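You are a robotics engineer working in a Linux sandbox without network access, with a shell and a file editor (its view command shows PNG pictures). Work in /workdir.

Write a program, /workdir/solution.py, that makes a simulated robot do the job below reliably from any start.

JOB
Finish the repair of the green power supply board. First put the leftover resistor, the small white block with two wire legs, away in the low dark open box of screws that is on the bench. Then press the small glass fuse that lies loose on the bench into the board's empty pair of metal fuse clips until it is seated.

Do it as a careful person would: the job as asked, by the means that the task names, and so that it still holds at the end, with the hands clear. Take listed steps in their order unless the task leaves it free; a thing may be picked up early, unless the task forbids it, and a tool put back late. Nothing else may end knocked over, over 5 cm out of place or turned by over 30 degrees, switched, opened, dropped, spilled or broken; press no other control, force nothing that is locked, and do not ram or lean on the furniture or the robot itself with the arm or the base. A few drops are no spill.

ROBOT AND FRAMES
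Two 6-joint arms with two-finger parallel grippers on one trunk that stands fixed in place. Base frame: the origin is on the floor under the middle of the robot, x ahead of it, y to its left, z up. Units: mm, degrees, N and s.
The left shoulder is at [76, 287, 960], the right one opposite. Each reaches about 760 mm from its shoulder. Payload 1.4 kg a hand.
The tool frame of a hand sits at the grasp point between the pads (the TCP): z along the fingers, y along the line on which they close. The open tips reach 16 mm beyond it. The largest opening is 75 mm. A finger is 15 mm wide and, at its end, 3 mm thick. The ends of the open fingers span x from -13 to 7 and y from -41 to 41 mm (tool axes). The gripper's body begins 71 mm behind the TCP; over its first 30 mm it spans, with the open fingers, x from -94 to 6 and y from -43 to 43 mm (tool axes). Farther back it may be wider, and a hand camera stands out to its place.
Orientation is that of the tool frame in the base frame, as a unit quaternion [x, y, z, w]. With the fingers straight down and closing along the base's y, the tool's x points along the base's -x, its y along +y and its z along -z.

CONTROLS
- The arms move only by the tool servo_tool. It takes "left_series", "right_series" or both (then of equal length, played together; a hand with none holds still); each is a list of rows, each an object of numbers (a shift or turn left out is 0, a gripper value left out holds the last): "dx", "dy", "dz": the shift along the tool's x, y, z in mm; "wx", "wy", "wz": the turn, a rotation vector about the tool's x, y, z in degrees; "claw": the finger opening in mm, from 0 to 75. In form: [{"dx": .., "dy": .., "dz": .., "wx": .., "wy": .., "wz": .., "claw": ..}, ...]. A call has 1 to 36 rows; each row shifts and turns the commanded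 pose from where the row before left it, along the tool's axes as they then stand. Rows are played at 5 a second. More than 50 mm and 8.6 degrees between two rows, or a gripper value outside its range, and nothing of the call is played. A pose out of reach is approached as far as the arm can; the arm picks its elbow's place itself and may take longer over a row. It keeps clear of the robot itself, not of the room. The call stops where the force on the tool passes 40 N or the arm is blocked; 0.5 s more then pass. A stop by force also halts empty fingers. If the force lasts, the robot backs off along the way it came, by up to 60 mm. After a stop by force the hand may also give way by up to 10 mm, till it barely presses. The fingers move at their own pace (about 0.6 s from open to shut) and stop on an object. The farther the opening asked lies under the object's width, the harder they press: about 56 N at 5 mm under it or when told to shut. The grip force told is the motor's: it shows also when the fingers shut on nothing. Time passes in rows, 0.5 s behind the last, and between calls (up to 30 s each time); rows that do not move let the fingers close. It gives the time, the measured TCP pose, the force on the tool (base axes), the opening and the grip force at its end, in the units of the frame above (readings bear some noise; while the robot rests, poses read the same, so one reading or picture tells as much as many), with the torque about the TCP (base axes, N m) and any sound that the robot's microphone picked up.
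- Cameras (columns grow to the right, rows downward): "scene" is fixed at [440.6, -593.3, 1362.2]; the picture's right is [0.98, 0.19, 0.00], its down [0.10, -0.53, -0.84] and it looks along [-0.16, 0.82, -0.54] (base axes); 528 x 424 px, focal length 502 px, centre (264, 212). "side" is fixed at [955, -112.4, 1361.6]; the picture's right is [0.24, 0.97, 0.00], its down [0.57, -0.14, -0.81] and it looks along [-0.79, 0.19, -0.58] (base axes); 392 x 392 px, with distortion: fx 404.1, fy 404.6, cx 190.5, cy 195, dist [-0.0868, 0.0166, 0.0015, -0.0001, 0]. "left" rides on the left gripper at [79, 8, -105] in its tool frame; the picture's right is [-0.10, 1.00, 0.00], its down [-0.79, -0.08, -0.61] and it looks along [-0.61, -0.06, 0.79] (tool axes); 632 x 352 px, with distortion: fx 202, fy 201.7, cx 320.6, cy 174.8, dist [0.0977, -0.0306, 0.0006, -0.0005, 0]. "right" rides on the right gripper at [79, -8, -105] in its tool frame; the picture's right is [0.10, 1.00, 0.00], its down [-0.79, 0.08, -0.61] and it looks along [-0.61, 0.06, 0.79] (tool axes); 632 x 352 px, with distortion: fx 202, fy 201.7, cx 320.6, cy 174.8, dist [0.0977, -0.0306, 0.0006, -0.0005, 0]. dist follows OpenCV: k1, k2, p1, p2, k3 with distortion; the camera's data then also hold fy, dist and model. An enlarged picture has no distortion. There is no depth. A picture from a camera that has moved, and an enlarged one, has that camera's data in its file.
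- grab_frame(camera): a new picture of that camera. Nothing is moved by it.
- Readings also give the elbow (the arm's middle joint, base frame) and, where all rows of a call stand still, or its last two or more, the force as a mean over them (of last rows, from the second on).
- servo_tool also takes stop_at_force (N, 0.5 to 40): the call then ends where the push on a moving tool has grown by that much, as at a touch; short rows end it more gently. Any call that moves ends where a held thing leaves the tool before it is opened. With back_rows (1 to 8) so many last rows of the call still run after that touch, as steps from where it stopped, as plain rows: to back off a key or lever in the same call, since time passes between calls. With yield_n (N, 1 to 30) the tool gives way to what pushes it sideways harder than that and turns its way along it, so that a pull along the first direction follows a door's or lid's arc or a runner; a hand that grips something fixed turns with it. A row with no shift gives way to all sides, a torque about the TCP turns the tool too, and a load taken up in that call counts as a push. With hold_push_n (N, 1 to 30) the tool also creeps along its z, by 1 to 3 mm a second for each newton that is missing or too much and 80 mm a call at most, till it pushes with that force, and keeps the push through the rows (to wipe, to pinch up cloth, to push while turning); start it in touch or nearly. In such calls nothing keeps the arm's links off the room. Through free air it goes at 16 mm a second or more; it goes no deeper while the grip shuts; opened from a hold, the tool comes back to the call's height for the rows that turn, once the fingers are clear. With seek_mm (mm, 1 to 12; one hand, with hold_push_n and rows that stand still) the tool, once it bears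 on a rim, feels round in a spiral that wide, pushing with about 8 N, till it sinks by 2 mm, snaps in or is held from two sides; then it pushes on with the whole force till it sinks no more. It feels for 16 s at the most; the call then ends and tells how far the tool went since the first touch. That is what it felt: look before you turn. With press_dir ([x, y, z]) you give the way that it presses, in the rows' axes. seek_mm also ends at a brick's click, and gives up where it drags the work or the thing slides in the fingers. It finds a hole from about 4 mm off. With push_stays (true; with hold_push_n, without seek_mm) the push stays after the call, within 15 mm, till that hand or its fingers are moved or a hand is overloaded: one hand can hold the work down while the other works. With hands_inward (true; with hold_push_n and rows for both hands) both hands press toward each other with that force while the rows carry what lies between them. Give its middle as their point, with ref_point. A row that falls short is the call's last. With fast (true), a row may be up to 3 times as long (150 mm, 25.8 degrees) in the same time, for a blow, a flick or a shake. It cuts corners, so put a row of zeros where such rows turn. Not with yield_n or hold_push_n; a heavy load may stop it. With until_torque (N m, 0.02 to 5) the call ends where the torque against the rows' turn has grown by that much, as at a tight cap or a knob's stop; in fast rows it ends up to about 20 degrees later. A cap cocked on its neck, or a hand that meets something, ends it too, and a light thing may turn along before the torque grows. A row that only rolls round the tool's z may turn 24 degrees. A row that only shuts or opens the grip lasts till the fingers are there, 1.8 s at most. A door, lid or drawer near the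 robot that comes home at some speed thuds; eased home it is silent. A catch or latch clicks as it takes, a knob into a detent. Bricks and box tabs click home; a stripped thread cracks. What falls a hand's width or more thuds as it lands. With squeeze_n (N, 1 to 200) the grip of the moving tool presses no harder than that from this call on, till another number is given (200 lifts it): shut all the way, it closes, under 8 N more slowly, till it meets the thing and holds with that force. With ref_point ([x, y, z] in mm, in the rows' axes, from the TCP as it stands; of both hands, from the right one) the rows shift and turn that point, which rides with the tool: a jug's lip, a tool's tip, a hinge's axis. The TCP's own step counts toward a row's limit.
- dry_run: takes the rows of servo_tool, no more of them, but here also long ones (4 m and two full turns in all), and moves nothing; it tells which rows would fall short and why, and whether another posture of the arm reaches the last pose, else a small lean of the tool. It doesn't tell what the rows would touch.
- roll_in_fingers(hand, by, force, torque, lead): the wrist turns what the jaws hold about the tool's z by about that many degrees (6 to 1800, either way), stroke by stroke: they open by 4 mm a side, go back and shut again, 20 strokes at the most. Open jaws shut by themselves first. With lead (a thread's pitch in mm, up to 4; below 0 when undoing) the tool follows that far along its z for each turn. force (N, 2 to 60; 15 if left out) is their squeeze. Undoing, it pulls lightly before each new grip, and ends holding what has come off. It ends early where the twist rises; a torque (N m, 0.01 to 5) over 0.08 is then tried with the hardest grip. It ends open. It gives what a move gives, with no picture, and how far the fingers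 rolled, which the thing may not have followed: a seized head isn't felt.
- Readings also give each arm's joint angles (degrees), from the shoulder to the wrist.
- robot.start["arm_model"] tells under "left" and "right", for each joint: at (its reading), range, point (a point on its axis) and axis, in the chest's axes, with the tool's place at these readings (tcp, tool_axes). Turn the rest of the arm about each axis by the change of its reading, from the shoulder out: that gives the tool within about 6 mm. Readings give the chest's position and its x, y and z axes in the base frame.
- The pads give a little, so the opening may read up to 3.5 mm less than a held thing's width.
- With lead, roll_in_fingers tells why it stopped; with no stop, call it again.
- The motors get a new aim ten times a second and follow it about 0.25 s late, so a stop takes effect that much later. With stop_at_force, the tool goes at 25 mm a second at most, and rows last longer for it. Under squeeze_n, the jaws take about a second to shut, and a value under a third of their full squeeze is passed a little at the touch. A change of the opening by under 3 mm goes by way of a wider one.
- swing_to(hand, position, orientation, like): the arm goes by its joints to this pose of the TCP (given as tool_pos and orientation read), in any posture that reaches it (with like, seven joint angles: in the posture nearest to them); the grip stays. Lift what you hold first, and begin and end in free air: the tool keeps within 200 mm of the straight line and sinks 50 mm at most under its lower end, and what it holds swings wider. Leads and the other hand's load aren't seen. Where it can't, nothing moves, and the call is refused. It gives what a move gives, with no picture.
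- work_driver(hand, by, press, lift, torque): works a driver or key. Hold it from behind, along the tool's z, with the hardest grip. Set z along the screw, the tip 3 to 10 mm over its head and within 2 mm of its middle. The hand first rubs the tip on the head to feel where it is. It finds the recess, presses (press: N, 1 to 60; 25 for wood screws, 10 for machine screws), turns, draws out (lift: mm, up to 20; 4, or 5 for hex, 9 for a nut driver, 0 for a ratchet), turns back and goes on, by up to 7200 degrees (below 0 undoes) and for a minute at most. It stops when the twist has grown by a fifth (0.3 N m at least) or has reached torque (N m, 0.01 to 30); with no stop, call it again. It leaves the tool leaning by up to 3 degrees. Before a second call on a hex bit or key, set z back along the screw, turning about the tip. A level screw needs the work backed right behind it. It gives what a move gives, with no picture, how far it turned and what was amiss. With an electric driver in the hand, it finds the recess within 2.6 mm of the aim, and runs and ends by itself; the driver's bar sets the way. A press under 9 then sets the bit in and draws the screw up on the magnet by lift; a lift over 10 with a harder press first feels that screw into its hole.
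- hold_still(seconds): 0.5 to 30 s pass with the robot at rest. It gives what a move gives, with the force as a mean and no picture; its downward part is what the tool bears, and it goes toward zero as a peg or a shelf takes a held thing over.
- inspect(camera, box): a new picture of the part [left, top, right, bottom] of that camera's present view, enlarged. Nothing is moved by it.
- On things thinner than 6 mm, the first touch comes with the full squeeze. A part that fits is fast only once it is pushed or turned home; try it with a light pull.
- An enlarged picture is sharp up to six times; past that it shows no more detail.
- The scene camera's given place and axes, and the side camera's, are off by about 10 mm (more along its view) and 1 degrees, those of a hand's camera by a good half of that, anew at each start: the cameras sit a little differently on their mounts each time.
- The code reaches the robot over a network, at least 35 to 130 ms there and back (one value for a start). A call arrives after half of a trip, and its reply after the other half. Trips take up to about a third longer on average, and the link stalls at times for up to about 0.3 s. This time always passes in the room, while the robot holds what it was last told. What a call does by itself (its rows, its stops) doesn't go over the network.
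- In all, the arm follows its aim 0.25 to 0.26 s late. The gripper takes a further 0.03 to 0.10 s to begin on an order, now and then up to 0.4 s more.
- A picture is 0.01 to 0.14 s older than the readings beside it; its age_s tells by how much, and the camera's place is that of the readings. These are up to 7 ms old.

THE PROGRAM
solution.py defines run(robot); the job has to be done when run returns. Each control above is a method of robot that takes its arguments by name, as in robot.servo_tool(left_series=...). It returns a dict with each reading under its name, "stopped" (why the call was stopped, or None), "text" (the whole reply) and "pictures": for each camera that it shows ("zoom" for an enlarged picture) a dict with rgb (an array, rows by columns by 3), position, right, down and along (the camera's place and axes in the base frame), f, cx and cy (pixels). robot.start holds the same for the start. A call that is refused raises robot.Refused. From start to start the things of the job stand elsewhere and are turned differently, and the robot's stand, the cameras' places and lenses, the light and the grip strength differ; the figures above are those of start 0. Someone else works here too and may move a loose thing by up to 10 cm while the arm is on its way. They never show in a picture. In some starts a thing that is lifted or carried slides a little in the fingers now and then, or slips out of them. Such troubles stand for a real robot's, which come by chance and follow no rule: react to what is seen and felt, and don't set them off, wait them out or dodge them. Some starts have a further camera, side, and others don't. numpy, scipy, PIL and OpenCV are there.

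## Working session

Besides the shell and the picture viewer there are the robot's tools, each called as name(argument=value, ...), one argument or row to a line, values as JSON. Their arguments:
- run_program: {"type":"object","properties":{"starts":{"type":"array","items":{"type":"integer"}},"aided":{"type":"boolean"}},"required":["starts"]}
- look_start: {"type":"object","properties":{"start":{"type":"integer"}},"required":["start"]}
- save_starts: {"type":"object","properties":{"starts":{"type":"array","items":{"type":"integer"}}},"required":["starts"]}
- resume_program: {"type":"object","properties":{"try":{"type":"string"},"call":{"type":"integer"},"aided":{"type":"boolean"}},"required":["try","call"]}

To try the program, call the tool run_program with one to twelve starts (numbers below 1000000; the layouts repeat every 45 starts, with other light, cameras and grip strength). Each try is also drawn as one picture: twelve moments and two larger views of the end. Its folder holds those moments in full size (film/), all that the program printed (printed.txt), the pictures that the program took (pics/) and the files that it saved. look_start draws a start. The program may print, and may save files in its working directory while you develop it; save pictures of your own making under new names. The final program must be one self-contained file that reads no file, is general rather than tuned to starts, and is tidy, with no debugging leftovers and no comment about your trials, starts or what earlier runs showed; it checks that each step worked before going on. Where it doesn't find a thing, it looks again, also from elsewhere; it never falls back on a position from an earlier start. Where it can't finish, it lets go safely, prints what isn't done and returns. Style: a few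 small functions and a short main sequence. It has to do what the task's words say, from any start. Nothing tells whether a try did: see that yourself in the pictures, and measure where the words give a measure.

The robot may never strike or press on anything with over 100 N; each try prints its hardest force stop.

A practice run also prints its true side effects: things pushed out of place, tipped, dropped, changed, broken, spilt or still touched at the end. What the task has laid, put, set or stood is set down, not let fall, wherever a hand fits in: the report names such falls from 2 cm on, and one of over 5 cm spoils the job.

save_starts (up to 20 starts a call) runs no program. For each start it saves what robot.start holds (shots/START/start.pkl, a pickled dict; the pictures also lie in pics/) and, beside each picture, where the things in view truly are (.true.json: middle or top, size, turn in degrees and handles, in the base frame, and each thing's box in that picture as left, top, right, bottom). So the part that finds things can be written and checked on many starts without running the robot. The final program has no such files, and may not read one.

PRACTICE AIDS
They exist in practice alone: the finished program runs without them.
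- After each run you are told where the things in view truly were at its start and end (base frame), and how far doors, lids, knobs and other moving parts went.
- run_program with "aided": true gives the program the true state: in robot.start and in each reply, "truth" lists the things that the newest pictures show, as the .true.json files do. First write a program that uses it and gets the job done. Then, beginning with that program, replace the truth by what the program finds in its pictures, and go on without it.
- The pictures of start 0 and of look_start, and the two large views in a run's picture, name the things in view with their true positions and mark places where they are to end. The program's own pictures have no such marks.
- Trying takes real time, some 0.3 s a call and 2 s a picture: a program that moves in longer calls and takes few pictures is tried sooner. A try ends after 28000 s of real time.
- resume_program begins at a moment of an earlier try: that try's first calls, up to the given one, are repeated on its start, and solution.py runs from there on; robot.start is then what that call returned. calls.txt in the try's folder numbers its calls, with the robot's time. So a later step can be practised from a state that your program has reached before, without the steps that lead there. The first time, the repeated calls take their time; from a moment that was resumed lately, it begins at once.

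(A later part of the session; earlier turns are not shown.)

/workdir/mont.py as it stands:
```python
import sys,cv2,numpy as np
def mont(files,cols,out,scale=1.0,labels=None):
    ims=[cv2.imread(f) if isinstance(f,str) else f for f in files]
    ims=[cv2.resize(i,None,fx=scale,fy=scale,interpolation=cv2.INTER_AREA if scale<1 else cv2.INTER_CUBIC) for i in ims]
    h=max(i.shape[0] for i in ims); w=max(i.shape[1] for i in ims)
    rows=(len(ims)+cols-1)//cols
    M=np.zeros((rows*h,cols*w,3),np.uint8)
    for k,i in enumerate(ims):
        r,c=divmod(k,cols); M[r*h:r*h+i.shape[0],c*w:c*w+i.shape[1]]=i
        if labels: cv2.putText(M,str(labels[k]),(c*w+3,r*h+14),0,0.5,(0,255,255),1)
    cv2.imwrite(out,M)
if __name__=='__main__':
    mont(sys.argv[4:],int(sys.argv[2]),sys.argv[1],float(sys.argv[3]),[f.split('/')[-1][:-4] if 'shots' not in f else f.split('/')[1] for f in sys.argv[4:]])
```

View /workdir/v/a.png

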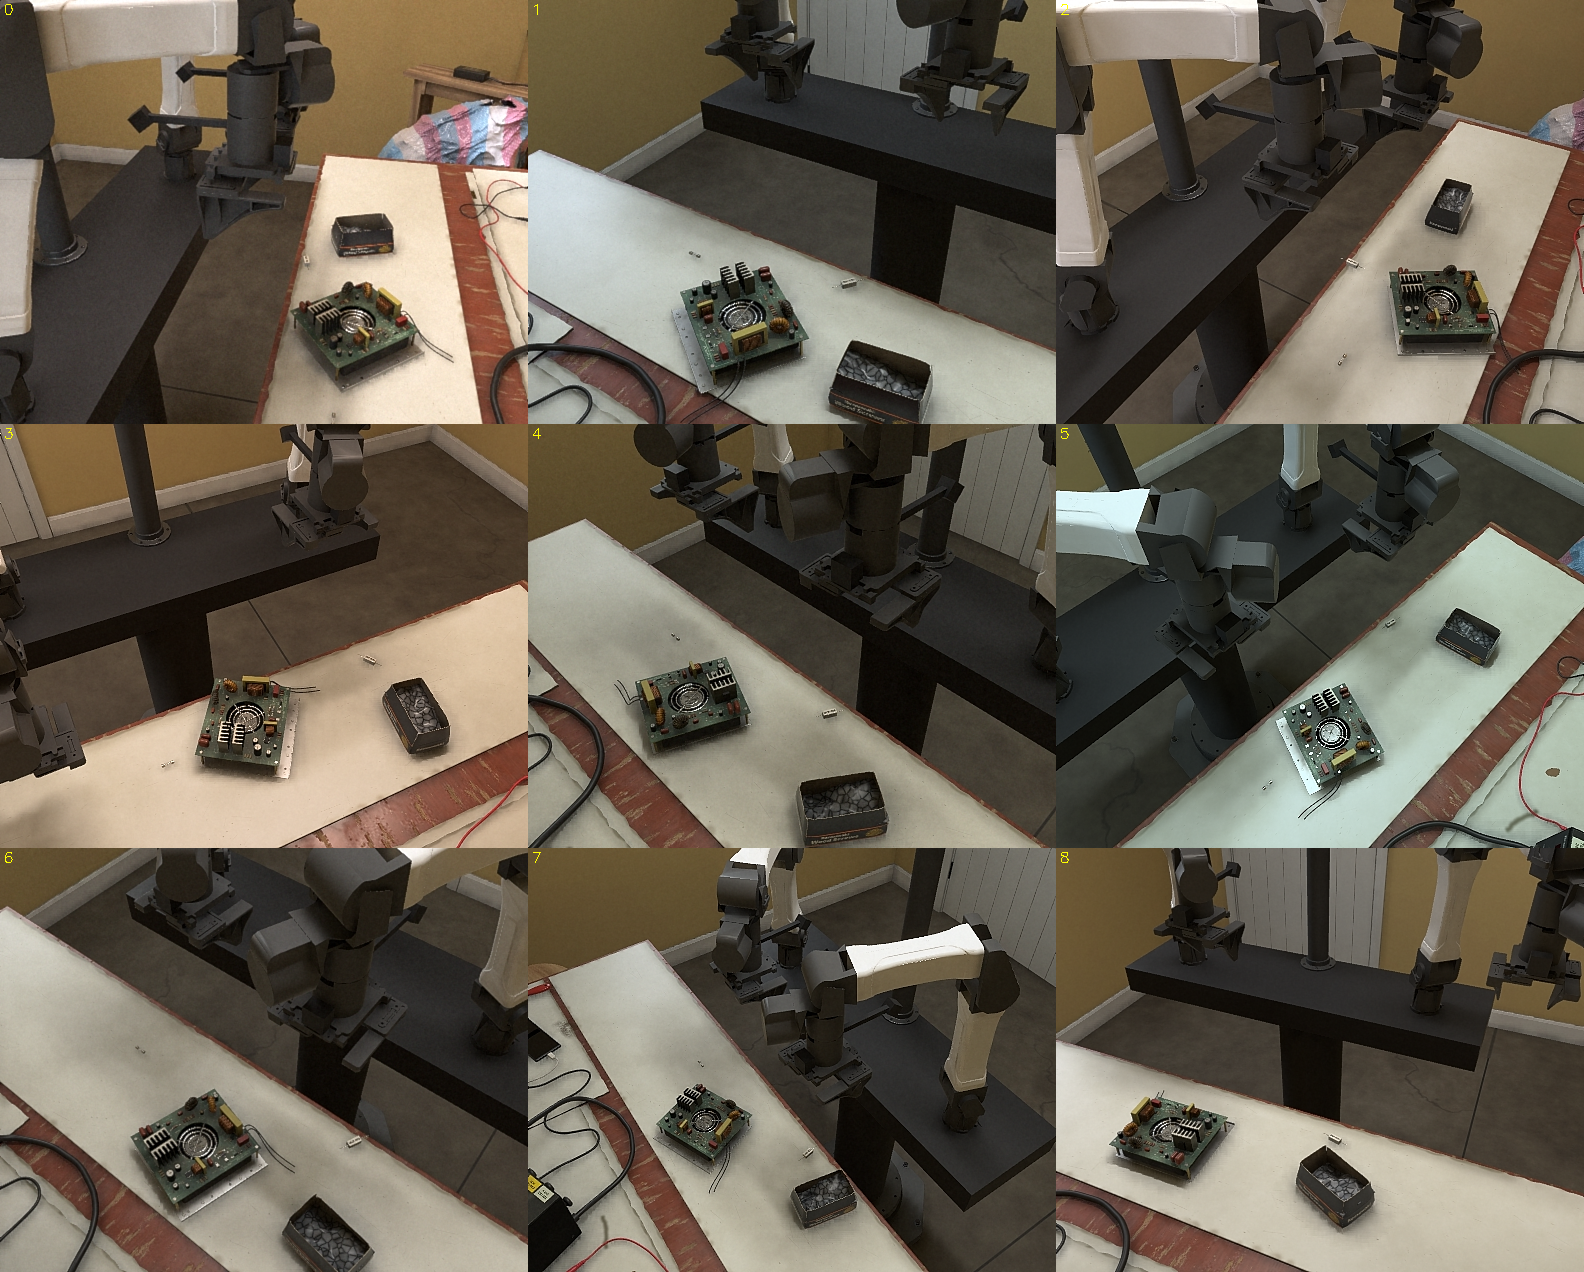

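View /workdir/v/b.png

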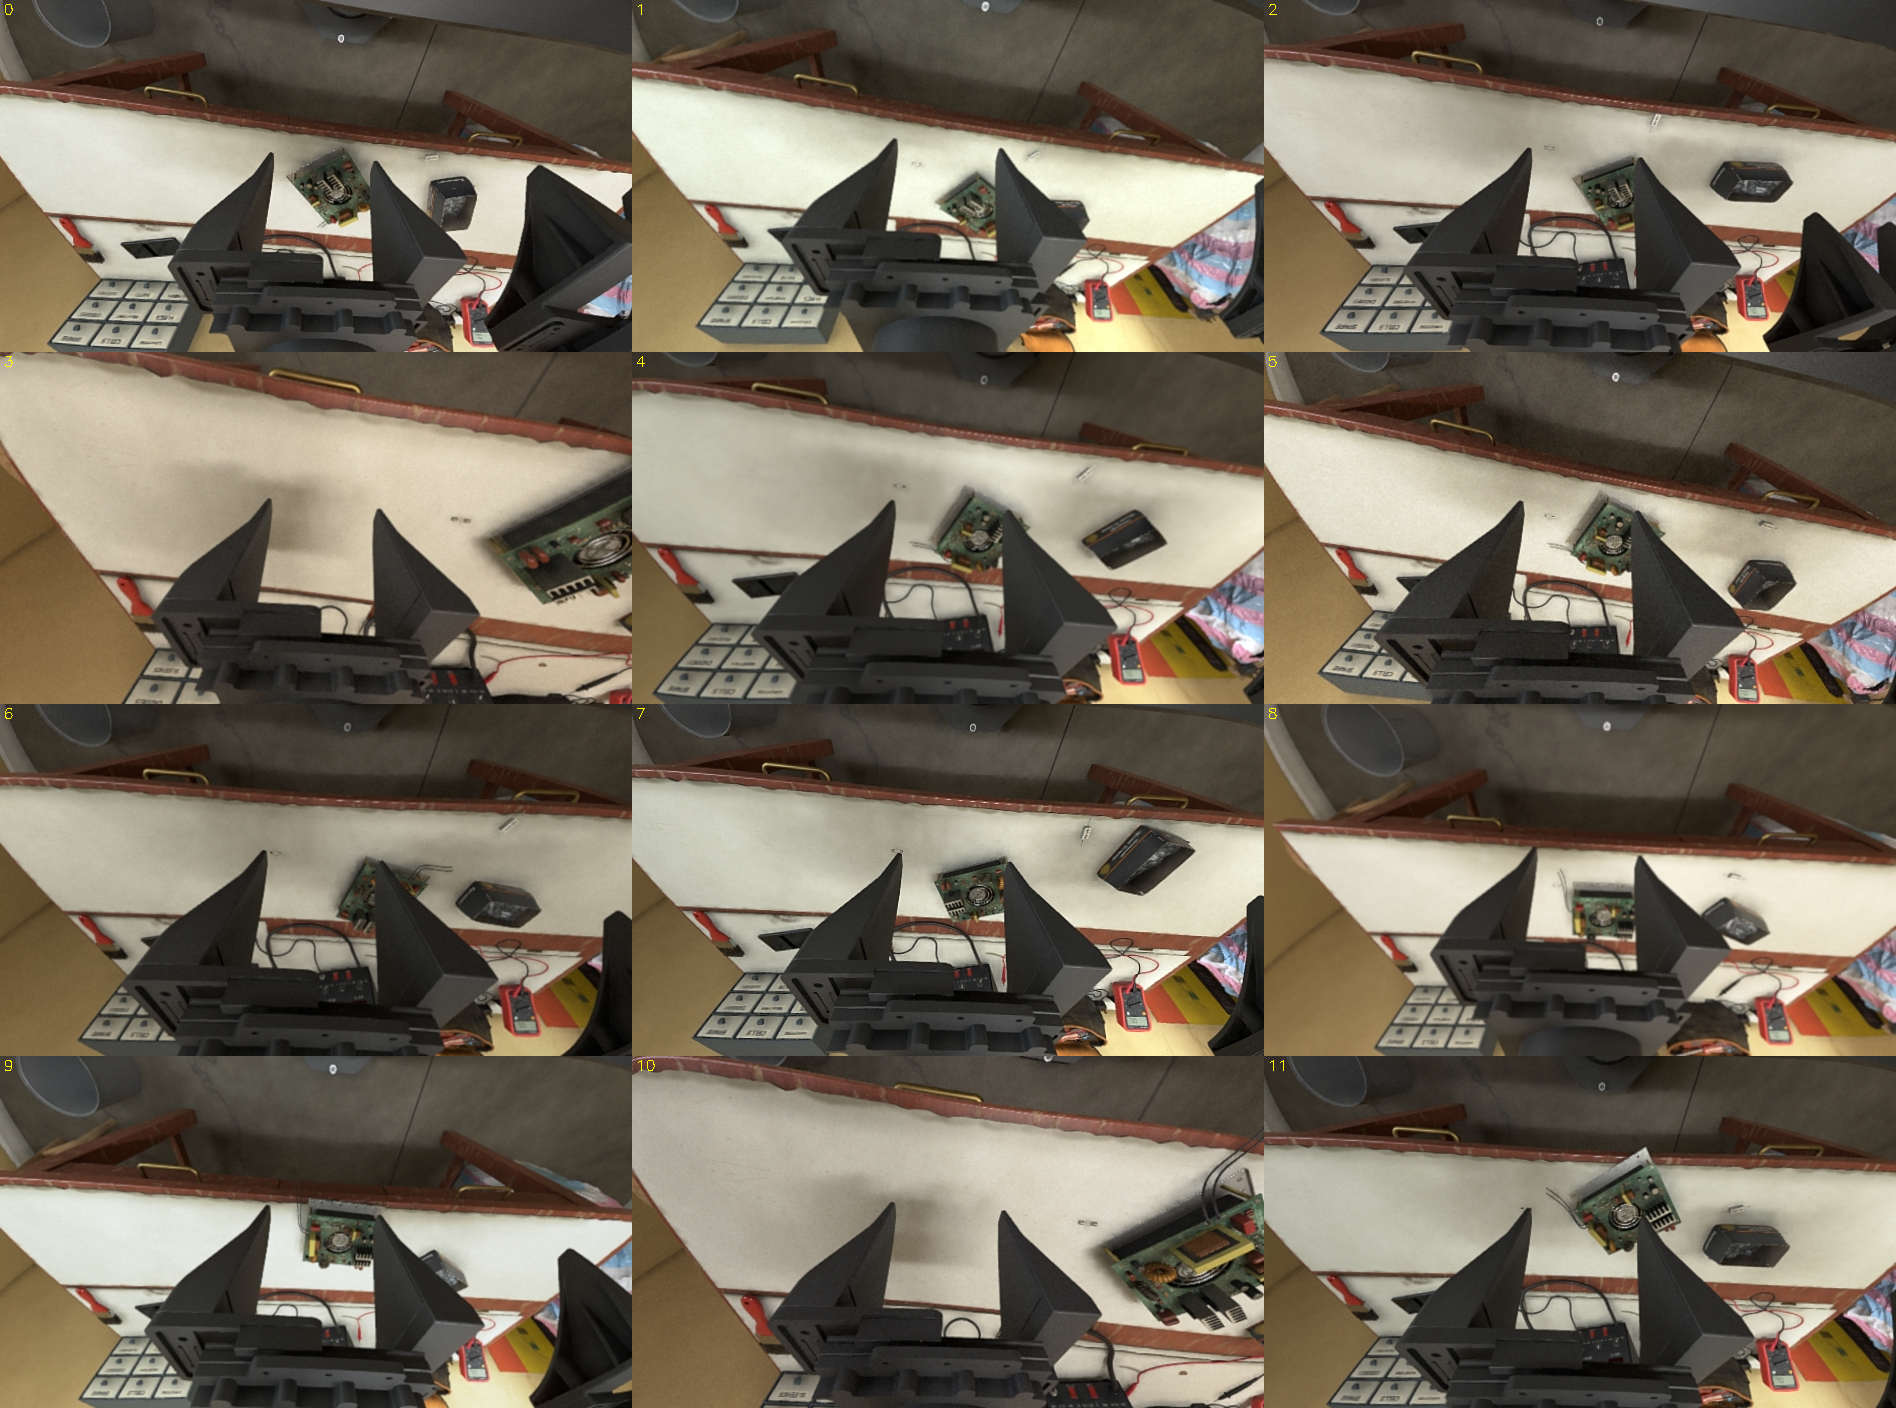

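```bash
cd /workdir; cat > t2.py <<'E'
import pickle,numpy as np
from scipy.spatial.transform import Rotation as Rot
np.set_printoptions(precision=2,suppress=True,linewidth=200)
for s in range(40):
    st=pickle.load(open(f'shots/{s}/start.pkl','rb'))
    P=st['pictures']
    o=f'{s:2d} '
    for h in ('left','right'):
        p=np.array(st[h+'_tool_pos']);R=Rot.from_quat(st[h+'_orientation']).as_matrix()
        c=P[h]
        o+=f"{p.round()} {R.T@(c['position']-p)} f{c['f']:.0f} {c['rgb'].shape[:2]} {R.T@c['along']}|"
    print(o,st['chest position'],P['scene']['position'].round(),P['scene']['f'])
E
python3 t2.py
```

```text
 0 [ 250.  113. 1023.] [  79.39    7.95 -105.06] f202 (352, 632) [-0.61 -0.06  0.79]|[ 263.  -70. 1024.] [  79.33   -8.09 -105.43] f202 (352, 632) [-0.61  0.06  0.79]| [-0.1, 0.1, 960.0] [ 441. -593. 1362.] 501.5
 1 [ 290.  164. 1023.] [  78.55    7.81 -105.14] f202 (352, 632) [-0.61 -0.06  0.79]|[ 300. -142. 1023.] [  80.33   -7.51 -104.99] f202 (352, 632) [-0.61  0.06  0.79]| [-0.0, 0.0, 960.1] [1002.  344. 1364.] 582.5
 2 [ 294.  156. 1024.] [  79.53    7.63 -105.18] f202 (352, 632) [-0.61 -0.06  0.79]|[ 259.  -90. 1023.] [  79.02   -7.64 -105.05] f202 (352, 632) [-0.61  0.06  0.79]| [0.2, -0.1, 960.2] [ 581. -485. 1424.] 476.5
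 3 [ 281.  181. 1023.] [  79.8     8.15 -105.67] f202 (352, 632) [-0.61 -0.06  0.79]|[ 398. -300.  884.] [  79.34   -8.16 -105.71] f202 (352, 632) [-0.61  0.06  0.79]| [-0.2, -0.0, 960.0] [ 897. -177. 1547.] 545.8
 4 [ 299.  151. 1024.] [  78.87    7.3  -105.48] f202 (352, 632) [-0.61 -0.06  0.79]|[ 297. -150. 1023.] [  79.     -7.66 -105.46] f202 (352, 632) [-0.61  0.06  0.79]| [0.1, -0.2, 960.0] [ 754.  446. 1428.] 562.8
 5 [ 303.  255. 1023.] [  79.58    7.84 -105.26] f202 (352, 632) [-0.61 -0.06  0.79]|[ 264.  -73. 1024.] [  79.16   -7.9  -105.44] f202 (352, 632) [-0.61  0.06  0.79]| [0.1, 0.0, 960.0] [ 670. -226. 1623.] 472.0
 6 [ 294.  157. 1024.] [  79.19    7.49 -105.46] f202 (352, 632) [-0.61 -0.06  0.79]|[ 259.  -89. 1023.] [  79.09   -7.55 -105.06] f202 (352, 632) [-0.61  0.06  0.79]| [0.1, 0.2, 960.1] [ 727.  359. 1555.] 558.3
 7 [ 276.  185. 1023.] [  78.92    7.48 -105.2 ] f202 (352, 632) [-0.61 -0.06  0.79]|[ 262.  -77. 1023.] [  79.11   -7.49 -105.3 ] f202 (352, 632) [-0.61  0.06  0.79]| [-0.1, 0.0, 960.0] [ 728.  680. 1795.] 582.5
 8 [ 238.  488. 1023.] [  79.05    7.57 -105.45] f202 (352, 632) [-0.61 -0.06  0.79]|[ 273.  -55. 1023.] [  79.27   -7.48 -105.25] f202 (352, 632) [-0.61  0.06  0.79]| [0.1, 0.1, 959.9] [1018.  451. 1418.] 504.3
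 9 [ 286.  172. 1023.] [  78.45    8.   -105.41] f202 (352, 632) [-0.61 -0.06  0.79]|[ 265.  -64. 1023.] [  79.63   -7.06 -105.63] f202 (352, 632) [-0.61  0.06  0.79]| [-0.1, 0.0, 959.9] [ 982.  587. 1764.] 582.5
10 [ 240.  483. 1022.] [  78.66    8.18 -105.27] f202 (352, 632) [-0.61 -0.06  0.79]|[ 399. -300.  885.] [  79.73   -7.79 -105.43] f202 (352, 632) [-0.61  0.06  0.79]| [0.0, 0.0, 960.1] [ 837. -387. 1562.] 561.9
11 [ 320.  229. 1024.] [  79.62    8.39 -104.99] f202 (352, 632) [-0.61 -0.06  0.79]|[ 263.  -65. 1024.] [  79.26   -8.24 -105.45] f202 (352, 632) [-0.61  0.06  0.79]| [-0.0, -0.0, 960.1] [ 785. -338. 1428.] 510.4
12 [ 262.  461. 1020.] [  79.48    8.18 -105.15] f202 (352, 632) [-0.61 -0.06  0.79]|[ 300. -153. 1026.] [  79.54   -8.21 -105.  ] f202 (352, 632) [-0.61  0.06  0.79]| [0.0, -0.0, 960.1] [ 346.  617. 1623.] 582.5
13 [ 303.  144. 1023.] [  79.07    7.82 -105.65] f202 (352, 632) [-0.61 -0.06  0.79]|[ 254.  -99. 1024.] [  79.42   -7.59 -105.24] f202 (352, 632) [-0.61  0.06  0.79]| [0.1, -0.1, 960.1] [ 222.  677. 1334.] 582.5
14 [ 299.  146. 1024.] [  79.62    7.86 -105.09] f202 (352, 632) [-0.61 -0.06  0.79]|[ 258.  -91. 1023.] [  79.4    -8.09 -105.36] f202 (352, 632) [-0.61  0.06  0.79]| [-0.1, 0.1, 960.1] [ 439. -563. 1438.] 537.2
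15 [ 224.  496. 1022.] [  79.52    7.87 -105.3 ] f202 (352, 632) [-0.61 -0.06  0.79]|[ 266.  -60. 1022.] [  79.29   -8.1  -105.25] f202 (352, 632) [-0.61  0.06  0.79]| [0.1, 0.1, 960.0] [ 294. -517. 1465.] 505.4
16 [ 287.  168. 1023.] [  78.97    7.61 -105.12] f202 (352, 632) [-0.61 -0.06  0.79]|[ 256.  -95. 1024.] [  78.89   -7.64 -105.18] f202 (352, 632) [-0.61  0.06  0.79]| [0.0, -0.0, 960.0] [ 896.  576. 1709.] 582.5
17 [ 320.  229. 1023.] [  79.31    7.69 -105.34] f202 (352, 632) [-0.61 -0.06  0.79]|[ 263.  -75. 1023.] [  78.5    -7.5  -105.24] f202 (352, 632) [-0.61  0.06  0.79]| [0.2, 0.2, 959.9] [ 961.  234. 1480.] 582.5
18 [ 260.  463. 1020.] [  79.67    7.84 -105.36] f202 (352, 632) [-0.61 -0.06  0.79]|[ 300. -147. 1024.] [  79.1    -8.39 -105.16] f202 (352, 632) [-0.61  0.06  0.79]| [-0.0, -0.0, 960.0] [ 570.  794. 1379.] 574.3
19 [ 253.  471. 1022.] [  79.27    8.08 -105.11] f202 (352, 632) [-0.61 -0.06  0.79]|[ 260.  -86. 1023.] [  79.6    -8.09 -105.26] f202 (352, 632) [-0.61  0.06  0.79]| [0.1, 0.0, 960.0] [ 526.  713. 1542.] 582.5
20 [ 251.  104. 1024.] [  78.56    7.84 -105.25] f202 (352, 632) [-0.61 -0.06  0.79]|[ 260.  -86. 1023.] [  79.49   -7.03 -105.53] f202 (352, 632) [-0.61  0.06  0.79]| [-0.1, 0.0, 960.1] [ 327.  664. 1452.] 510.7
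21 [ 297.  154. 1024.] [  79.55    7.96 -105.27] f202 (352, 632) [-0.61 -0.06  0.79]|[ 398. -300.  884.] [  79.36   -8.4  -105.21] f202 (352, 632) [-0.61  0.06  0.79]| [-0.0, -0.0, 960.0] [ 762.  308. 1592.] 458.2
22 [ 254.  105. 1023.] [  79.77    7.71 -105.47] f202 (352, 632) [-0.61 -0.06  0.79]|[ 258.  -92. 1024.] [  78.79   -8.14 -105.27] f202 (352, 632) [-0.61  0.06  0.79]| [-0.1, -0.1, 960.0] [ 641.  458. 1557.] 509.1
23 [ 283.  175. 1023.] [  79.24    7.21 -105.23] f202 (352, 632) [-0.61 -0.06  0.79]|[ 260.  -85. 1023.] [  79.1    -7.6  -105.45] f202 (352, 632) [-0.61  0.06  0.79]| [0.1, 0.0, 960.1] [ 873.  585. 1705.] 582.5
24 [ 256.  467. 1020.] [  78.64    7.89 -105.42] f202 (352, 632) [-0.61 -0.06  0.79]|[ 255.  -98. 1023.] [  78.88   -7.54 -105.33] f202 (352, 632) [-0.61  0.06  0.79]| [-0.1, 0.1, 959.9] [ 574.  617. 1638.] 582.5
25 [ 257.   96. 1023.] [  78.9     7.58 -105.28] f202 (352, 632) [-0.61 -0.06  0.79]|[ 289. -173. 1026.] [  79.23   -7.13 -105.26] f202 (352, 632) [-0.61  0.06  0.79]| [0.0, -0.2, 960.0] [ 890. -208. 1505.] 461.2
26 [ 257.  465. 1021.] [  78.57    7.87 -105.73] f202 (352, 632) [-0.61 -0.06  0.79]|[ 258.  -85. 1024.] [  79.86   -7.35 -105.17] f202 (352, 632) [-0.61  0.06  0.79]| [0.0, 0.2, 960.1] [ 341.  661. 1621.] 582.5
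27 [ 298.  149. 1024.] [  79.32    7.38 -105.09] f202 (352, 632) [-0.61 -0.06  0.79]|[ 256.  -98. 1024.] [  78.64   -7.9  -105.26] f202 (352, 632) [-0.61  0.06  0.79]| [0.0, -0.0, 960.0] [ 771.  -45. 1533.] 551.7
28 [ 296.  152. 1024.] [  79.25    7.15 -104.93] f202 (352, 632) [-0.61 -0.06  0.79]|[ 253. -100. 1024.] [  78.83   -7.4  -105.21] f202 (352, 632) [-0.61  0.06  0.79]| [-0.1, 0.0, 960.1] [ 526. -600. 1408.] 479.7
29 [ 294.  157. 1024.] [  79.32    7.39 -105.48] f202 (352, 632) [-0.61 -0.06  0.79]|[ 262.  -80. 1023.] [  78.89   -7.49 -105.32] f202 (352, 632) [-0.61  0.06  0.79]| [-0.0, 0.1, 960.0] [ 957. -284. 1334.] 561.2
30 [ 299.  146. 1024.] [  79.44    8.04 -105.21] f202 (352, 632) [-0.61 -0.06  0.79]|[ 255.  -98. 1024.] [  79.3    -7.78 -105.48] f202 (352, 632) [-0.61  0.06  0.79]| [0.0, -0.1, 960.0] [ 732.  276. 1570.] 462.1
31 [ 265.   61. 1024.] [  79.25    8.07 -105.19] f202 (352, 632) [-0.61 -0.06  0.79]|[ 292. -160. 1023.] [  79.44   -7.85 -105.39] f202 (352, 632) [-0.61  0.06  0.79]| [0.0, -0.1, 960.0] [ 315.  563. 1378.] 566.7
32 [ 295.  150. 1024.] [  78.88    8.03 -105.26] f202 (352, 632) [-0.61 -0.06  0.79]|[ 258.  -85. 1023.] [  79.54   -7.84 -105.21] f202 (352, 632) [-0.61  0.06  0.79]| [-0.0, -0.1, 960.1] [ 699. -512. 1423.] 514.3
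33 [ 248.  474. 1022.] [  78.9     7.37 -105.32] f202 (352, 632) [-0.61 -0.06  0.79]|[ 263.  -68. 1024.] [  79.34   -7.55 -105.39] f202 (352, 632) [-0.61  0.06  0.79]| [-0.0, 0.1, 960.2] [ 904.  182. 1616.] 570.4
34 [ 284.  177. 1023.] [  78.99    8.23 -105.21] f202 (352, 632) [-0.61 -0.06  0.79]|[ 266.  -66. 1023.] [  79.7    -7.68 -105.18] f202 (352, 632) [-0.61  0.06  0.79]| [0.1, -0.1, 960.0] [ 722.  464. 1562.] 513.8
35 [ 294.  156. 1023.] [  78.76    7.74 -105.43] f202 (352, 632) [-0.61 -0.06  0.79]|[ 255.  -94. 1024.] [  79.12   -7.4  -105.46] f202 (352, 632) [-0.61  0.06  0.79]| [0.1, -0.2, 960.0] [ 863.  -51. 1585.] 571.8
36 [ 250.  106. 1023.] [  78.64    7.84 -105.61] f202 (352, 632) [-0.61 -0.06  0.79]|[ 299. -146. 1023.] [  79.47   -7.54 -105.85] f202 (352, 632) [-0.61  0.06  0.79]| [-0.0, -0.1, 960.1] [ 853.  474. 1325.] 582.5
37 [ 299.  146. 1024.] [  79.54    7.35 -105.29] f202 (352, 632) [-0.61 -0.06  0.79]|[ 262.  -82. 1024.] [  79.19   -7.54 -105.28] f202 (352, 632) [-0.61  0.06  0.79]| [0.1, -0.0, 960.0] [ 622. -456. 1474.] 546.8
38 [ 288.  166. 1024.] [  79.52    8.09 -105.19] f202 (352, 632) [-0.61 -0.06  0.79]|[ 302. -140. 1024.] [  79.32   -8.29 -105.49] f202 (352, 632) [-0.61  0.06  0.79]| [-0.1, -0.0, 959.9] [ 961. -154. 1339.] 537.8
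39 [ 248.  475. 1021.] [  78.68    8.21 -105.32] f202 (352, 632) [-0.61 -0.06  0.79]|[ 249. -113. 1023.] [  79.38   -7.74 -105.38] f202 (352, 632) [-0.61  0.06  0.79]| [0.1, 0.0, 960.0] [ 958.  -78. 1586.] 576.9
```

look_start(
  start=3,
)

```text
clock: 0.0
left_tool_pos: [280.7, 181.1, 1023.3]
left_orientation: [0.0, 1.0, -0.004, 0.0]
left_ft_force: [-0.7, -0.8, -1.0]
left_torque: [0.01, 0.01, 0.01]
left_opening: 75.0
left_grasp_force: 0.1
left_joint angles: [24.0, 4.4, 0.0, 90.1, 85.3, 89.6, 23.9]
left_elbow: [96.9, 283.9, 1223.0]
right_tool_pos: [397.7, -299.9, 884.4]
right_orientation: [-0.003, 1.0, -0.003, 0.001]
right_ft_force: [-0.7, -0.1, 0.4]
right_torque: [0.01, 0.0, 0.02]
right_opening: 75.0
right_grasp_force: 0.1
right_joint angles: [0.2, 26.8, 0.0, 93.2, 59.9, 90.4, -0.2]
right_elbow: [199.2, -298.9, 1196.1]
chest position: [-0.2, -0.0, 960.0]
chest axes: [[1.0, 0.0, 0.0], [0.0, 1.0, 0.0], [0.0, 0.0, 1.0]]
pictures: runs/003_start3/pics/000_scene.png, runs/003_start3/pics/000_right.png, runs/003_start3/pics/000_left.png, runs/003_start3/pics/000_side.png
```

```bash
cd /workdir; cat > lib0.py <<'E'
import numpy as np, cv2, pickle
from scipy.spatial.transform import Rotation as Rot
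np.set_printoptions(precision=2,suppress=True,linewidth=200)
DOWN=np.diag([-1.,1,-1])
def rz(d): return Rot.from_euler('z',d,degrees=True).as_matrix()
def ry(d): return Rot.from_euler('y',d,degrees=True).as_matrix()
def rx(d): return Rot.from_euler('x',d,degrees=True).as_matrix()
class Arm:
    def __init__(s,robot,hand):
        s.r=robot;s.h=hand;s.upd(robot.start); s.cp=s.p.copy(); s.cR=s.R.copy(); s.log=[]
    def upd(s,o):
        s.o=o
        s.p=np.array(o[s.h+'_tool_pos'],float);s.R=Rot.from_quat(o[s.h+'_orientation']).as_matrix()
    def rows(s,p0,R0,p,R,step=40,ang=7,claw=None):
        w=Rot.from_matrix(R0.T@R).as_rotvec(degrees=True)
        n=int(max(1,np.ceil(np.linalg.norm(p-p0)/step),np.ceil(np.linalg.norm(w)/ang)))
        rows=[];Rk=R0
        for k in range(n):
            d=Rk.T@(p-p0)/n
            row=dict(dx=d[0],dy=d[1],dz=d[2],wx=w[0]/n,wy=w[1]/n,wz=w[2]/n)
            if claw is not None: row['claw']=claw
            rows.append({a:float(b) for a,b in row.items()}); Rk=Rk@Rot.from_rotvec(w/n,degrees=True).as_matrix()
        return rows
    def servo(s,rows,**kw):
        o=s.r.servo_tool(**{s.h+'_series':rows},**kw); s.upd(o); return o
    def go(s,p,R,claw=None,step=40,**kw):
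        p=np.array(p,float)
        o=s.servo(s.rows(s.p,s.R,p,R,step=step,claw=claw),**kw)
        print('go',p,'err',s.p-p,Rot.from_matrix(s.R@R.T).as_rotvec(degrees=True),'F',o[s.h+'_ft_force'],o['stopped'],'t',o['clock'])
        return o
def truth(o,name):
    t=o['truth']
    if isinstance(t,dict): t=t.get('things',t)
    for x in t:
        if x['name']==name: return x
E
cat lib0.py > solution.py; cat >> solution.py <<'E'
def run(robot):
    print(robot.start['truth'])
    b=truth(robot.start,'power supply board'); c=np.array(b['centre'],float)
    A=Arm(robot,'right'); L=Arm(robot,'left')
    L.go([250,300,1023],DOWN)
    o=A.go(A.p+[0,0,10],DOWN)
    print(o['text']); print(o.keys(), o['pictures'].keys())
    o=A.servo([{}]); print(o['text'])
    o=A.servo([{}]); print(o['text'])
    for dx,z in ((20,960),(20,900),(-30,900)):
        o=A.go([c[0]+dx,c[1],z],DOWN)
        o=robot.grab_frame(camera='right'); print(o['text'])
    o=robot.inspect(camera='right',box=[216,50,416,250]); print(o['text'],{k:(v.shape if k=='rgb' else v) for k,v in o['pictures']['zoom'].items()})
    o=robot.inspect(camera='right',box=[266,100,366,200]); print(o['text'],{k:(v.shape if k=='rgb' else v) for k,v in o['pictures']['zoom'].items()})
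    o=robot.inspect(camera='right',box=[100,0,530,240]); print(o['text'],{k:(v.shape if k=='rgb' else v) for k,v in o['pictures']['zoom'].items()})
    o=robot.inspect(camera='scene',box=[290, 281, 425, 393]); print(o['text'],{k:(v.shape if k=='rgb' else v) for k,v in o['pictures']['zoom'].items()})
E
```

```text
(no output)
```

run_program(
  starts=[0],
  aided=true,
)

```text
start 0: the program ran to its end; ended at 7 s after 14 calls; force stops 0; side effects: none; picture: runs/004_start0/film.png
truly, at the start (base frame, mm): power resistor middle [359.0, 149.0, 784.0], turned 105.0 degrees; box of wood screws middle [457.0, 226.0, 806.0], turned -160.0 degrees; power supply board middle [459.0, -29.0, 813.0], turned 40.0 degrees; fan rotor middle [455.0, -25.0, 797.0], turned to -0.0 degrees (shut 0.0, open 360.0); glass fuse middle [440.0, -180.0, 783.0], turned -90.0 degrees; board wire middle [563.0, -7.0, 792.0]; board wire middle [565.0, -16.0, 792.0]
truly, at the end (base frame, mm): power resistor middle [359.0, 149.0, 784.0], turned 105.0 degrees; box of wood screws middle [457.0, 226.0, 806.0], turned -160.0 degrees; power supply board middle [459.0, -29.0, 813.0], turned 40.0 degrees; fan rotor middle [455.0, -25.0, 797.0], turned to -0.0 degrees (shut 0.0, open 360.0); board wire middle [563.0, -7.0, 792.0]; board wire middle [565.0, -16.0, 792.0]; glass fuse middle [440.0, -180.0, 783.0], turned -90.0 degrees; air gun hose middle [727.0, -106.0, 811.0]; iron cord middle [752.0, -211.0, 788.0]; air flow knob middle [834.0, -11.0, 848.0], turned to 135.0 degrees (shut 0.0, open 270.0); right bench drawer middle [531.0, -375.0, 666.0], slid to 0.0 (shut 0.0, open 300.0); iron heat knob middle [851.0, -58.0, 848.0], turned to 0.0 degrees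 (shut 0.0, open 270.0); left bench drawer middle [531.0, 335.0, 666.0], slid to 0.0 (shut 0.0, open 300.0)
truly, parts that move: fan rotor turns from 0 (shut) to 360 (open) degrees: -0 at the start, -0 to -0 on the way, -0 at the end; air flow knob turns from 0 (shut) to 270 (open) degrees: 135 at the start, 135 to 135 on the way, 135 at the end; right bench drawer slides from 0 (shut) to 300 (open) mm: 0 at the start, 0 to 0 on the way, 0 at the end; iron heat knob turns from 0 (shut) to 270 (open) degrees: 0 at the start, 0 to 0 on the way, 0 at the end; left bench drawer slides from 0 (shut) to 300 (open) mm: 0 at the start, 0 to 0 on the way, 0 at the end
les: [42.7, 14.9, 0.0, 77.3, 87.4, 89.5, 42.6]
right_elbow: [125.0, -239.8, 1215.0]
right joints allow a turn about the tool's z of: [70.0, -20.0]
chest position: [-0.1, 0.1, 960.0]
chest axes: [[1.0, 0.0, 0.0], [0.0, 1.0, 0.0], [0.0, 0.0, 1.0]]
clock: 3.8
left_tool_pos: [251.0, 300.9, 1021.9]
left_orientation: [0.0, 1.0, 0.006, 0.0]
left_ft_force: [1.0, -0.8, 0.6]
left_mean force: [0.65, -0.46, 0.3]
left_torque: [0.1, -0.03, 0.0]
left_opening: 75.0
left_grasp_force: 0.1
left_joint angles: [0.3, -7.4, 0.0, 102.0, 85.4, 90.7, 0.3]
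left_elbow: [45.9, 300.0, 1221.8]
right_tool_pos: [262.4, -70.7, 1025.3]
right_orientation: [-0.001, 1.0, 0.005, -0.001]
right_ft_force: [-1.2, -2.4, -3.1]
right_mean force: [-1.95, -1.68, -2.26]
right_torque: [0.02, -0.04, 0.02]
right_opening: 75.0
right_grasp_force: 0.0
right_joint angles: [42.7, 14.9, 0.0, 77.3, 87.4, 89.5, 42.6]
right_elbow: [125.0, -239.8, 1215.0]
right joints allow a turn about the tool's z of: [70.0, -20.0]
chest position: [-0.1, 0.1, 960.0]
chest axes: [[1.0, 0.0, 0.0], [0.0, 1.0, 0.0], [0.0, 0.0, 1.0]]
go [479. -29. 960.] err [-143.5  -26.2   43.4] [ 1.37 -1.26  0.  ] F [-6.9, -3.5, -3.6] None t 5.0
taken
go [479. -29. 900.] err [-72.5 -12.4  53.8] [ 1.72 -2.29 -0.11] F [4.0, 3.2, 1.4] None t 6.2
taken
go [429. -29. 900.] err [-0.4  0.5  0.4] [ 0.34 -0.46 -0.23] F [-13.3, -6.7, -3.0] None t 7.2
taken
1.79 times; it has an f, cx and cy of its own {'position': array([ 348.2,  -36.9, 1005.1]), 'right': array([-0.09,  1.  ,  0.01]), 'down': array([0.78, 0.07, 0.62]), 'along': array([ 0.62,  0.06, -0.78]), 'f': 362.4, 'cx': 323.5, 'cy': 217.6, 'age_s': 0.039, 'rgb': (351, 632, 3)}
3.54 times; it has an f, cx and cy of its own {'position': array([ 348.2,  -36.9, 1005.1]), 'right': array([-0.09,  1.  ,  0.01]), 'down': array([0.78, 0.07, 0.62]), 'along': array([ 0.62,  0.06, -0.78]), 'f': 714.4, 'cx': 331.9, 'cy': 261.9, 'age_s': 0.022, 'rgb': (351, 632, 3)}
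1.52 times; it has an f, cx and cy of its own {'position': array([ 348.2,  -36.9, 1005.1]), 'right': array([-0.09,  1.  ,  0.01]), 'down': array([0.78, 0.07, 0.62]), 'along': array([ 0.62,  0.06, -0.78]), 'f': 306.8, 'cx': 323.0, 'cy': 252.9, 'age_s': 0.016, 'rgb': (351, 632, 3)}
3.79 times; it has an f, cx and cy of its own {'position': array([ 440.6, -593.3, 1362.2]), 'right': array([0.98, 0.19, 0.  ]), 'down': array([ 0.1 , -0.53, -0.84]), 'along': array([-0.16,  0.82, -0.54]), 'f': 1898.7, 'cx': -90.0, 'cy': -261.2, 'age_s': 0.095, 'rgb': (424, 528, 3)}
```

```bash
cd /workdir; ls -R runs/004_start0 | head -80; cat runs/004_start0/printed.txt | cut -c1-1500 | head -70; cat runs/004_start0/calls.txt | cut -c1-400
```

```text
runs/004_start0:
calls.txt
film
film.png
pics
printed.txt
solution.py

runs/004_start0/film:
00_0s.png
01_0s.png
02_0s.png
03_5s.png
04_5s.png
05_5s.png
06_5s.png
07_5s.png
08_5s.png
09_7s.png
10_7s.png
11_7s.png

runs/004_start0/pics:
000_left.json
000_left.png
000_right.json
000_right.png
000_scene.json
000_scene.png
000_side.json
000_side.png
006_right.json
006_right.png
009_right.json
009_right.png
011_right.json
011_right.png
012_zoom.json
012_zoom.png
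013_zoom.json
013_zoom.png
014_zoom.json
014_zoom.png
015_zoom.json
015_zoom.png
[{'name': 'power resistor', 'centre': [359.0, 149.0, 784.0], 'size': [54.0, 10.0, 9.0], 'yaw': 105.0, 'tilt': 0, 'foot_top_z': [780.0, 789.0]}, {'name': 'box of wood screws', 'centre': [457.0, 226.0, 806.0], 'size': [112.0, 72.0, 52.0], 'yaw': -160.0, 'tilt': 0, 'foot_top_z': [780.0, 832.0]}, {'name': 'power supply board', 'centre': [459.0, -29.0, 813.0], 'size': [152.0, 146.0, 67.0], 'yaw': 40.0, 'tilt': 0, 'foot_top_z': [780.0, 847.0]}, {'name': 'fan rotor', 'centre': [455.0, -25.0, 797.0], 'moves': 'turns', 'axis': [0.0, 0.0, 1.0], 'pivot': [455.0, -25.0, 796.0], 'now': -0.0, 'shut_open': [0.0, 360.0]}, {'name': 'glass fuse', 'centre': [440.0, -180.0, 783.0], 'size': [20.0, 5.0, 5.0], 'yaw': -90.0, 'tilt': 0, 'foot_top_z': [780.0, 785.0]}, {'name': 'board wire', 'centre': [563.0, -7.0, 792.0], 'corners': [[605.0, -36.0, 781.0], [532.0, 12.0, 815.0], [525.0, 8.0, 817.0], [605.0, -36.0, 781.0]], 'top_z': 817.0}, {'name': 'board wire', 'centre': [565.0, -16.0, 792.0], 'corners': [[605.0, -46.0, 781.0], [538.0, 6.0, 815.0], [530.0, 2.0, 817.0], [605.0, -46.0, 781.0]], 'top_z': 817.0}]
go [ 250.  300. 1023.] err [ 0.8  0.9 -1. ] [0.69 0.   0.  ] F [2.7, -1.5, 1.8] None t 1.6
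go [ 262.6  -70.5 1033.6] err [-0.3 -0.3 -8.3] [0.46 0.11 0.11] F [-2.3, -0.9, -3.7] None t 2.3
clock: 2.3
left_tool_pos: [251.0, 300.9, 1021.9]
left_orientation: [0.0, 1.0, 0.007, 0.0]
left_ft_force: [1.2, -0.1, -0.4]
left_torque: [0.1, -0.02, 0.04]
left_opening: 75.0
left_grasp_force: 0.0
left_joint angles: [0.3, -7.4, 0.0, 102.0, 85.4, 90.8, 0.3]
left_elbow: [45.9, 300.0, 1221.8]
right_tool_pos: [262.3, -70.8, 1025.3]
right_orientation: [-0.001, 1.0, 0.004, -0.001]
right_ft_force: [-2.3, -0.9, -3.7]
right_torque: [0.01, -0.05, 0.03]
right_opening: 75.0
right_grasp_force: 0.0
right_joint angles: [42.7, 14.9, 0.0, 77.3, 87.4, 89.5, 42.6]
right_elbow: [125.0, -239.8, 1215.0]
right hand out of reach, approached as far as the arm can: row 1 (row 1: joint 4 at its end (1 is at the shoulder); short by 7.0 mm and 0.0 degrees)
right joints allow a turn about the tool's z of: [70.0, -20.0]
chest position: [-0.1, 0.1, 960.0]
chest axes: [[1.0, 0.0, 0.0], [0.0, 1.0, 0.0], [0.0, 0.0, 1.0]]
dict_keys(['stopped', 'text', 'clock', 'left_tool_pos', 'left_orientation', 'left_ft_force', 'left_torque', 'left_opening', 'left_grasp_force', 'left_joint angles', 'left_elbow', 'right_tool_pos', 'right_orientation', 'right_ft_force', 'right_torque', 'right_opening', 'right_grasp_force', 'right_joint angles', 'right_elbow', 'right hand out of reach, approached as far as the arm can', "right joints allow a turn about the tool's z of", 'chest position', 'chest axes', 'truth', 'pictures']) dict_keys([])
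clock: 3.1
left_tool_pos: [251.0, 300.9, 1021.9]
left_orientation: [0.0, 1.0, 0.006, 0.0]
left_ft_force: [1.3, -0.9, 0.7]
left_mean force: [0.96, -0.3, 0.52]
left_torque: [0.09, -0.02, 0.03]
left_opening: 75.0
left_grasp_force: 0.1
left_joint angles: [0.3, -7.4, 0.0, 102.0, 85.4, 90.7, 0.3]
left_elbow: [45.9, 300.0, 1221.8]
right_tool_pos: [262.4, -70.8, 1025.3]
right_orientation: [-0.001, 1.0, 0.005, -0.001]
right_ft_force: [-2.6, -2.0, -2.3]
right_mean force: [-1.61, -1.88, -2.37]
right_torque: [0.0, -0.04, 0.0]
right_opening: 75.0
right_grasp_force: 0.0
right_joint angles: [42.7, 14.9, 0.0, 77.3, 87.4, 89.5, 42.6]
right_elbow: [125.0, -239.8, 1215.0]
right joints allow a turn about the tool's z of: [70.0, -20.0]
chest position: [-0.1, 0.1, 960.0]
chest axes: [[1.0, 0.0, 0.0], [0.0, 1.0, 0.0], [0.0, 0.0, 1.0]]
clock: 3.8
left_tool_pos: [251.0, 300.9, 1021.9]
left_orientation: [0.0, 1.0, 0.006, 0.0]
left_ft_force: [1.0, -0.8, 0.6]
left_mean force: [0.65, -0.46, 0.3]
left_torque: [0.1, -0.03, 0.0]
left_opening: 75.0
left_grasp_force: 0.1
left_joint angles: [0.3, -7.4, 0.0, 102.0, 85.4, 90.7, 0.3]
left_elbow: [45.9, 300.0, 1221.8]
right_tool_pos: [262.4, -70.7, 1025.3]
right_orientation: [-0.001, 1.0, 0.005, -0.001]
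right_ft_force: [-1.2, -2.4, -3.1]
right_mean force: [-1.95, -1.68, -2.26]
right_torque: [0.02, -0.04, 0.02]
right_opening: 75.0
right_grasp_force: 0.0
right_joint angles: [42.7, 14.9, 0.0, 77.3, 87.4, 89.5, 42.6]
right_elbow: [125.0, -239.8, 1215.0]
right joints allow a turn about the tool's z of: [70.0, -20.0]
chest position: [-0.1, 0.1, 960.0]
chest axes: [[1.0, 0.0, 0.0], [0.0, 1.0, 0.0], [0.0, 0.0, 1.0]]
go [479. -29. 960.] err [-143.5  -26.2   43.4] [ 1.37 -1.26  0.  ] F [-6.9, -3.5, -3.6] None t 5.0
1 1.6 s servo_tool
2 2.3 s servo_tool
3 3.1 s servo_tool
4 3.8 s servo_tool
5 5.0 s servo_tool
6 5.0 s grab_frame
7 6.2 s servo_tool
8 6.2 s grab_frame
9 7.2 s servo_tool
10 7.2 s grab_frame
11 7.3 s inspect
12 7.3 s inspect
13 7.4 s inspect
14 7.5 s inspect
```

View /workdir/runs/004_start0/film.png

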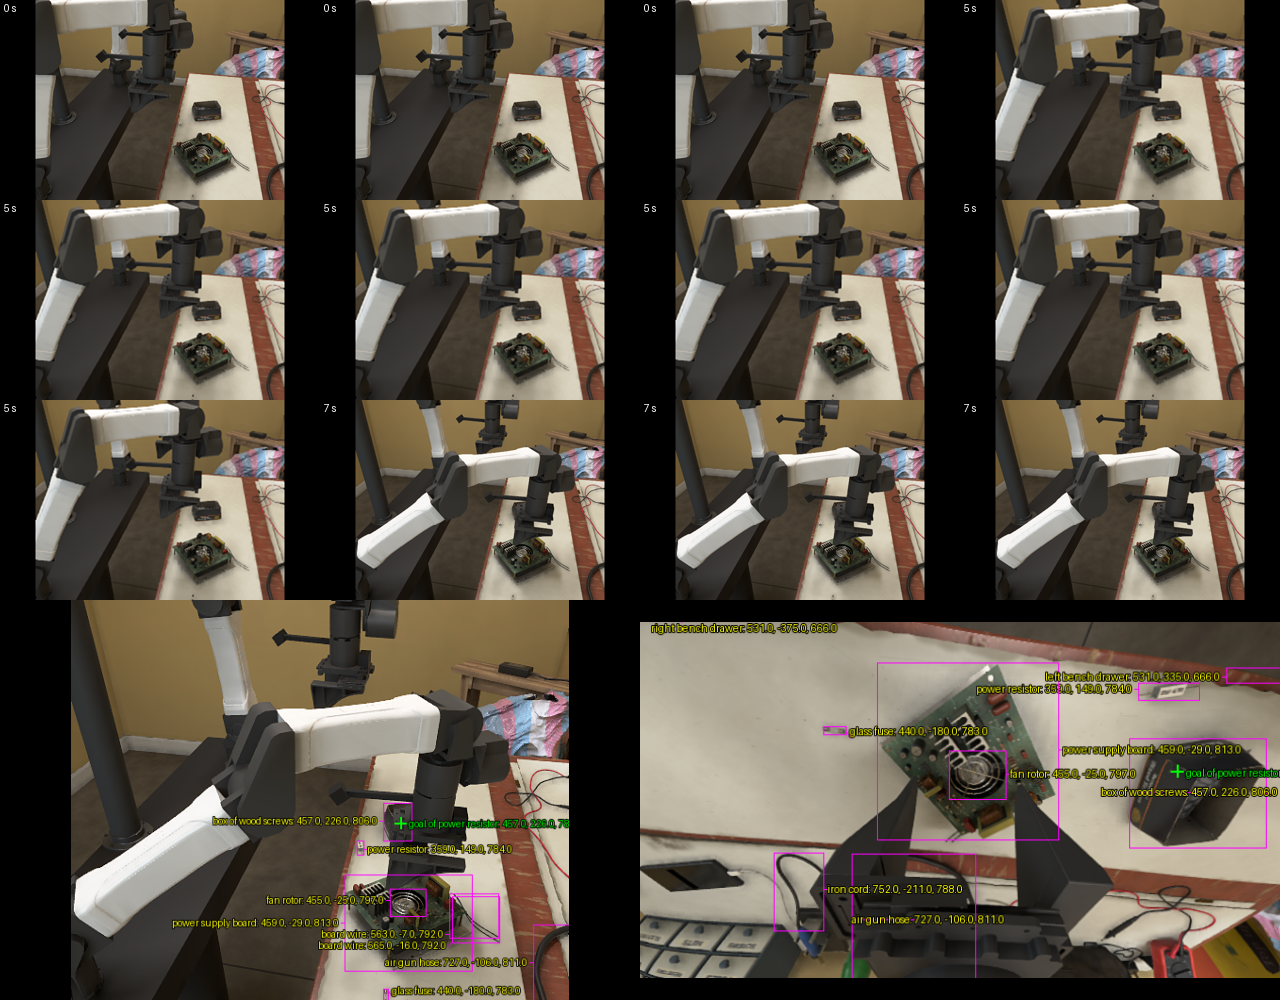

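```bash
cd /workdir; python3 mont.py v/a.png 2 1.4 runs/004_start0/pics/01[1-5]_*.png
```

```text
(no output)
```

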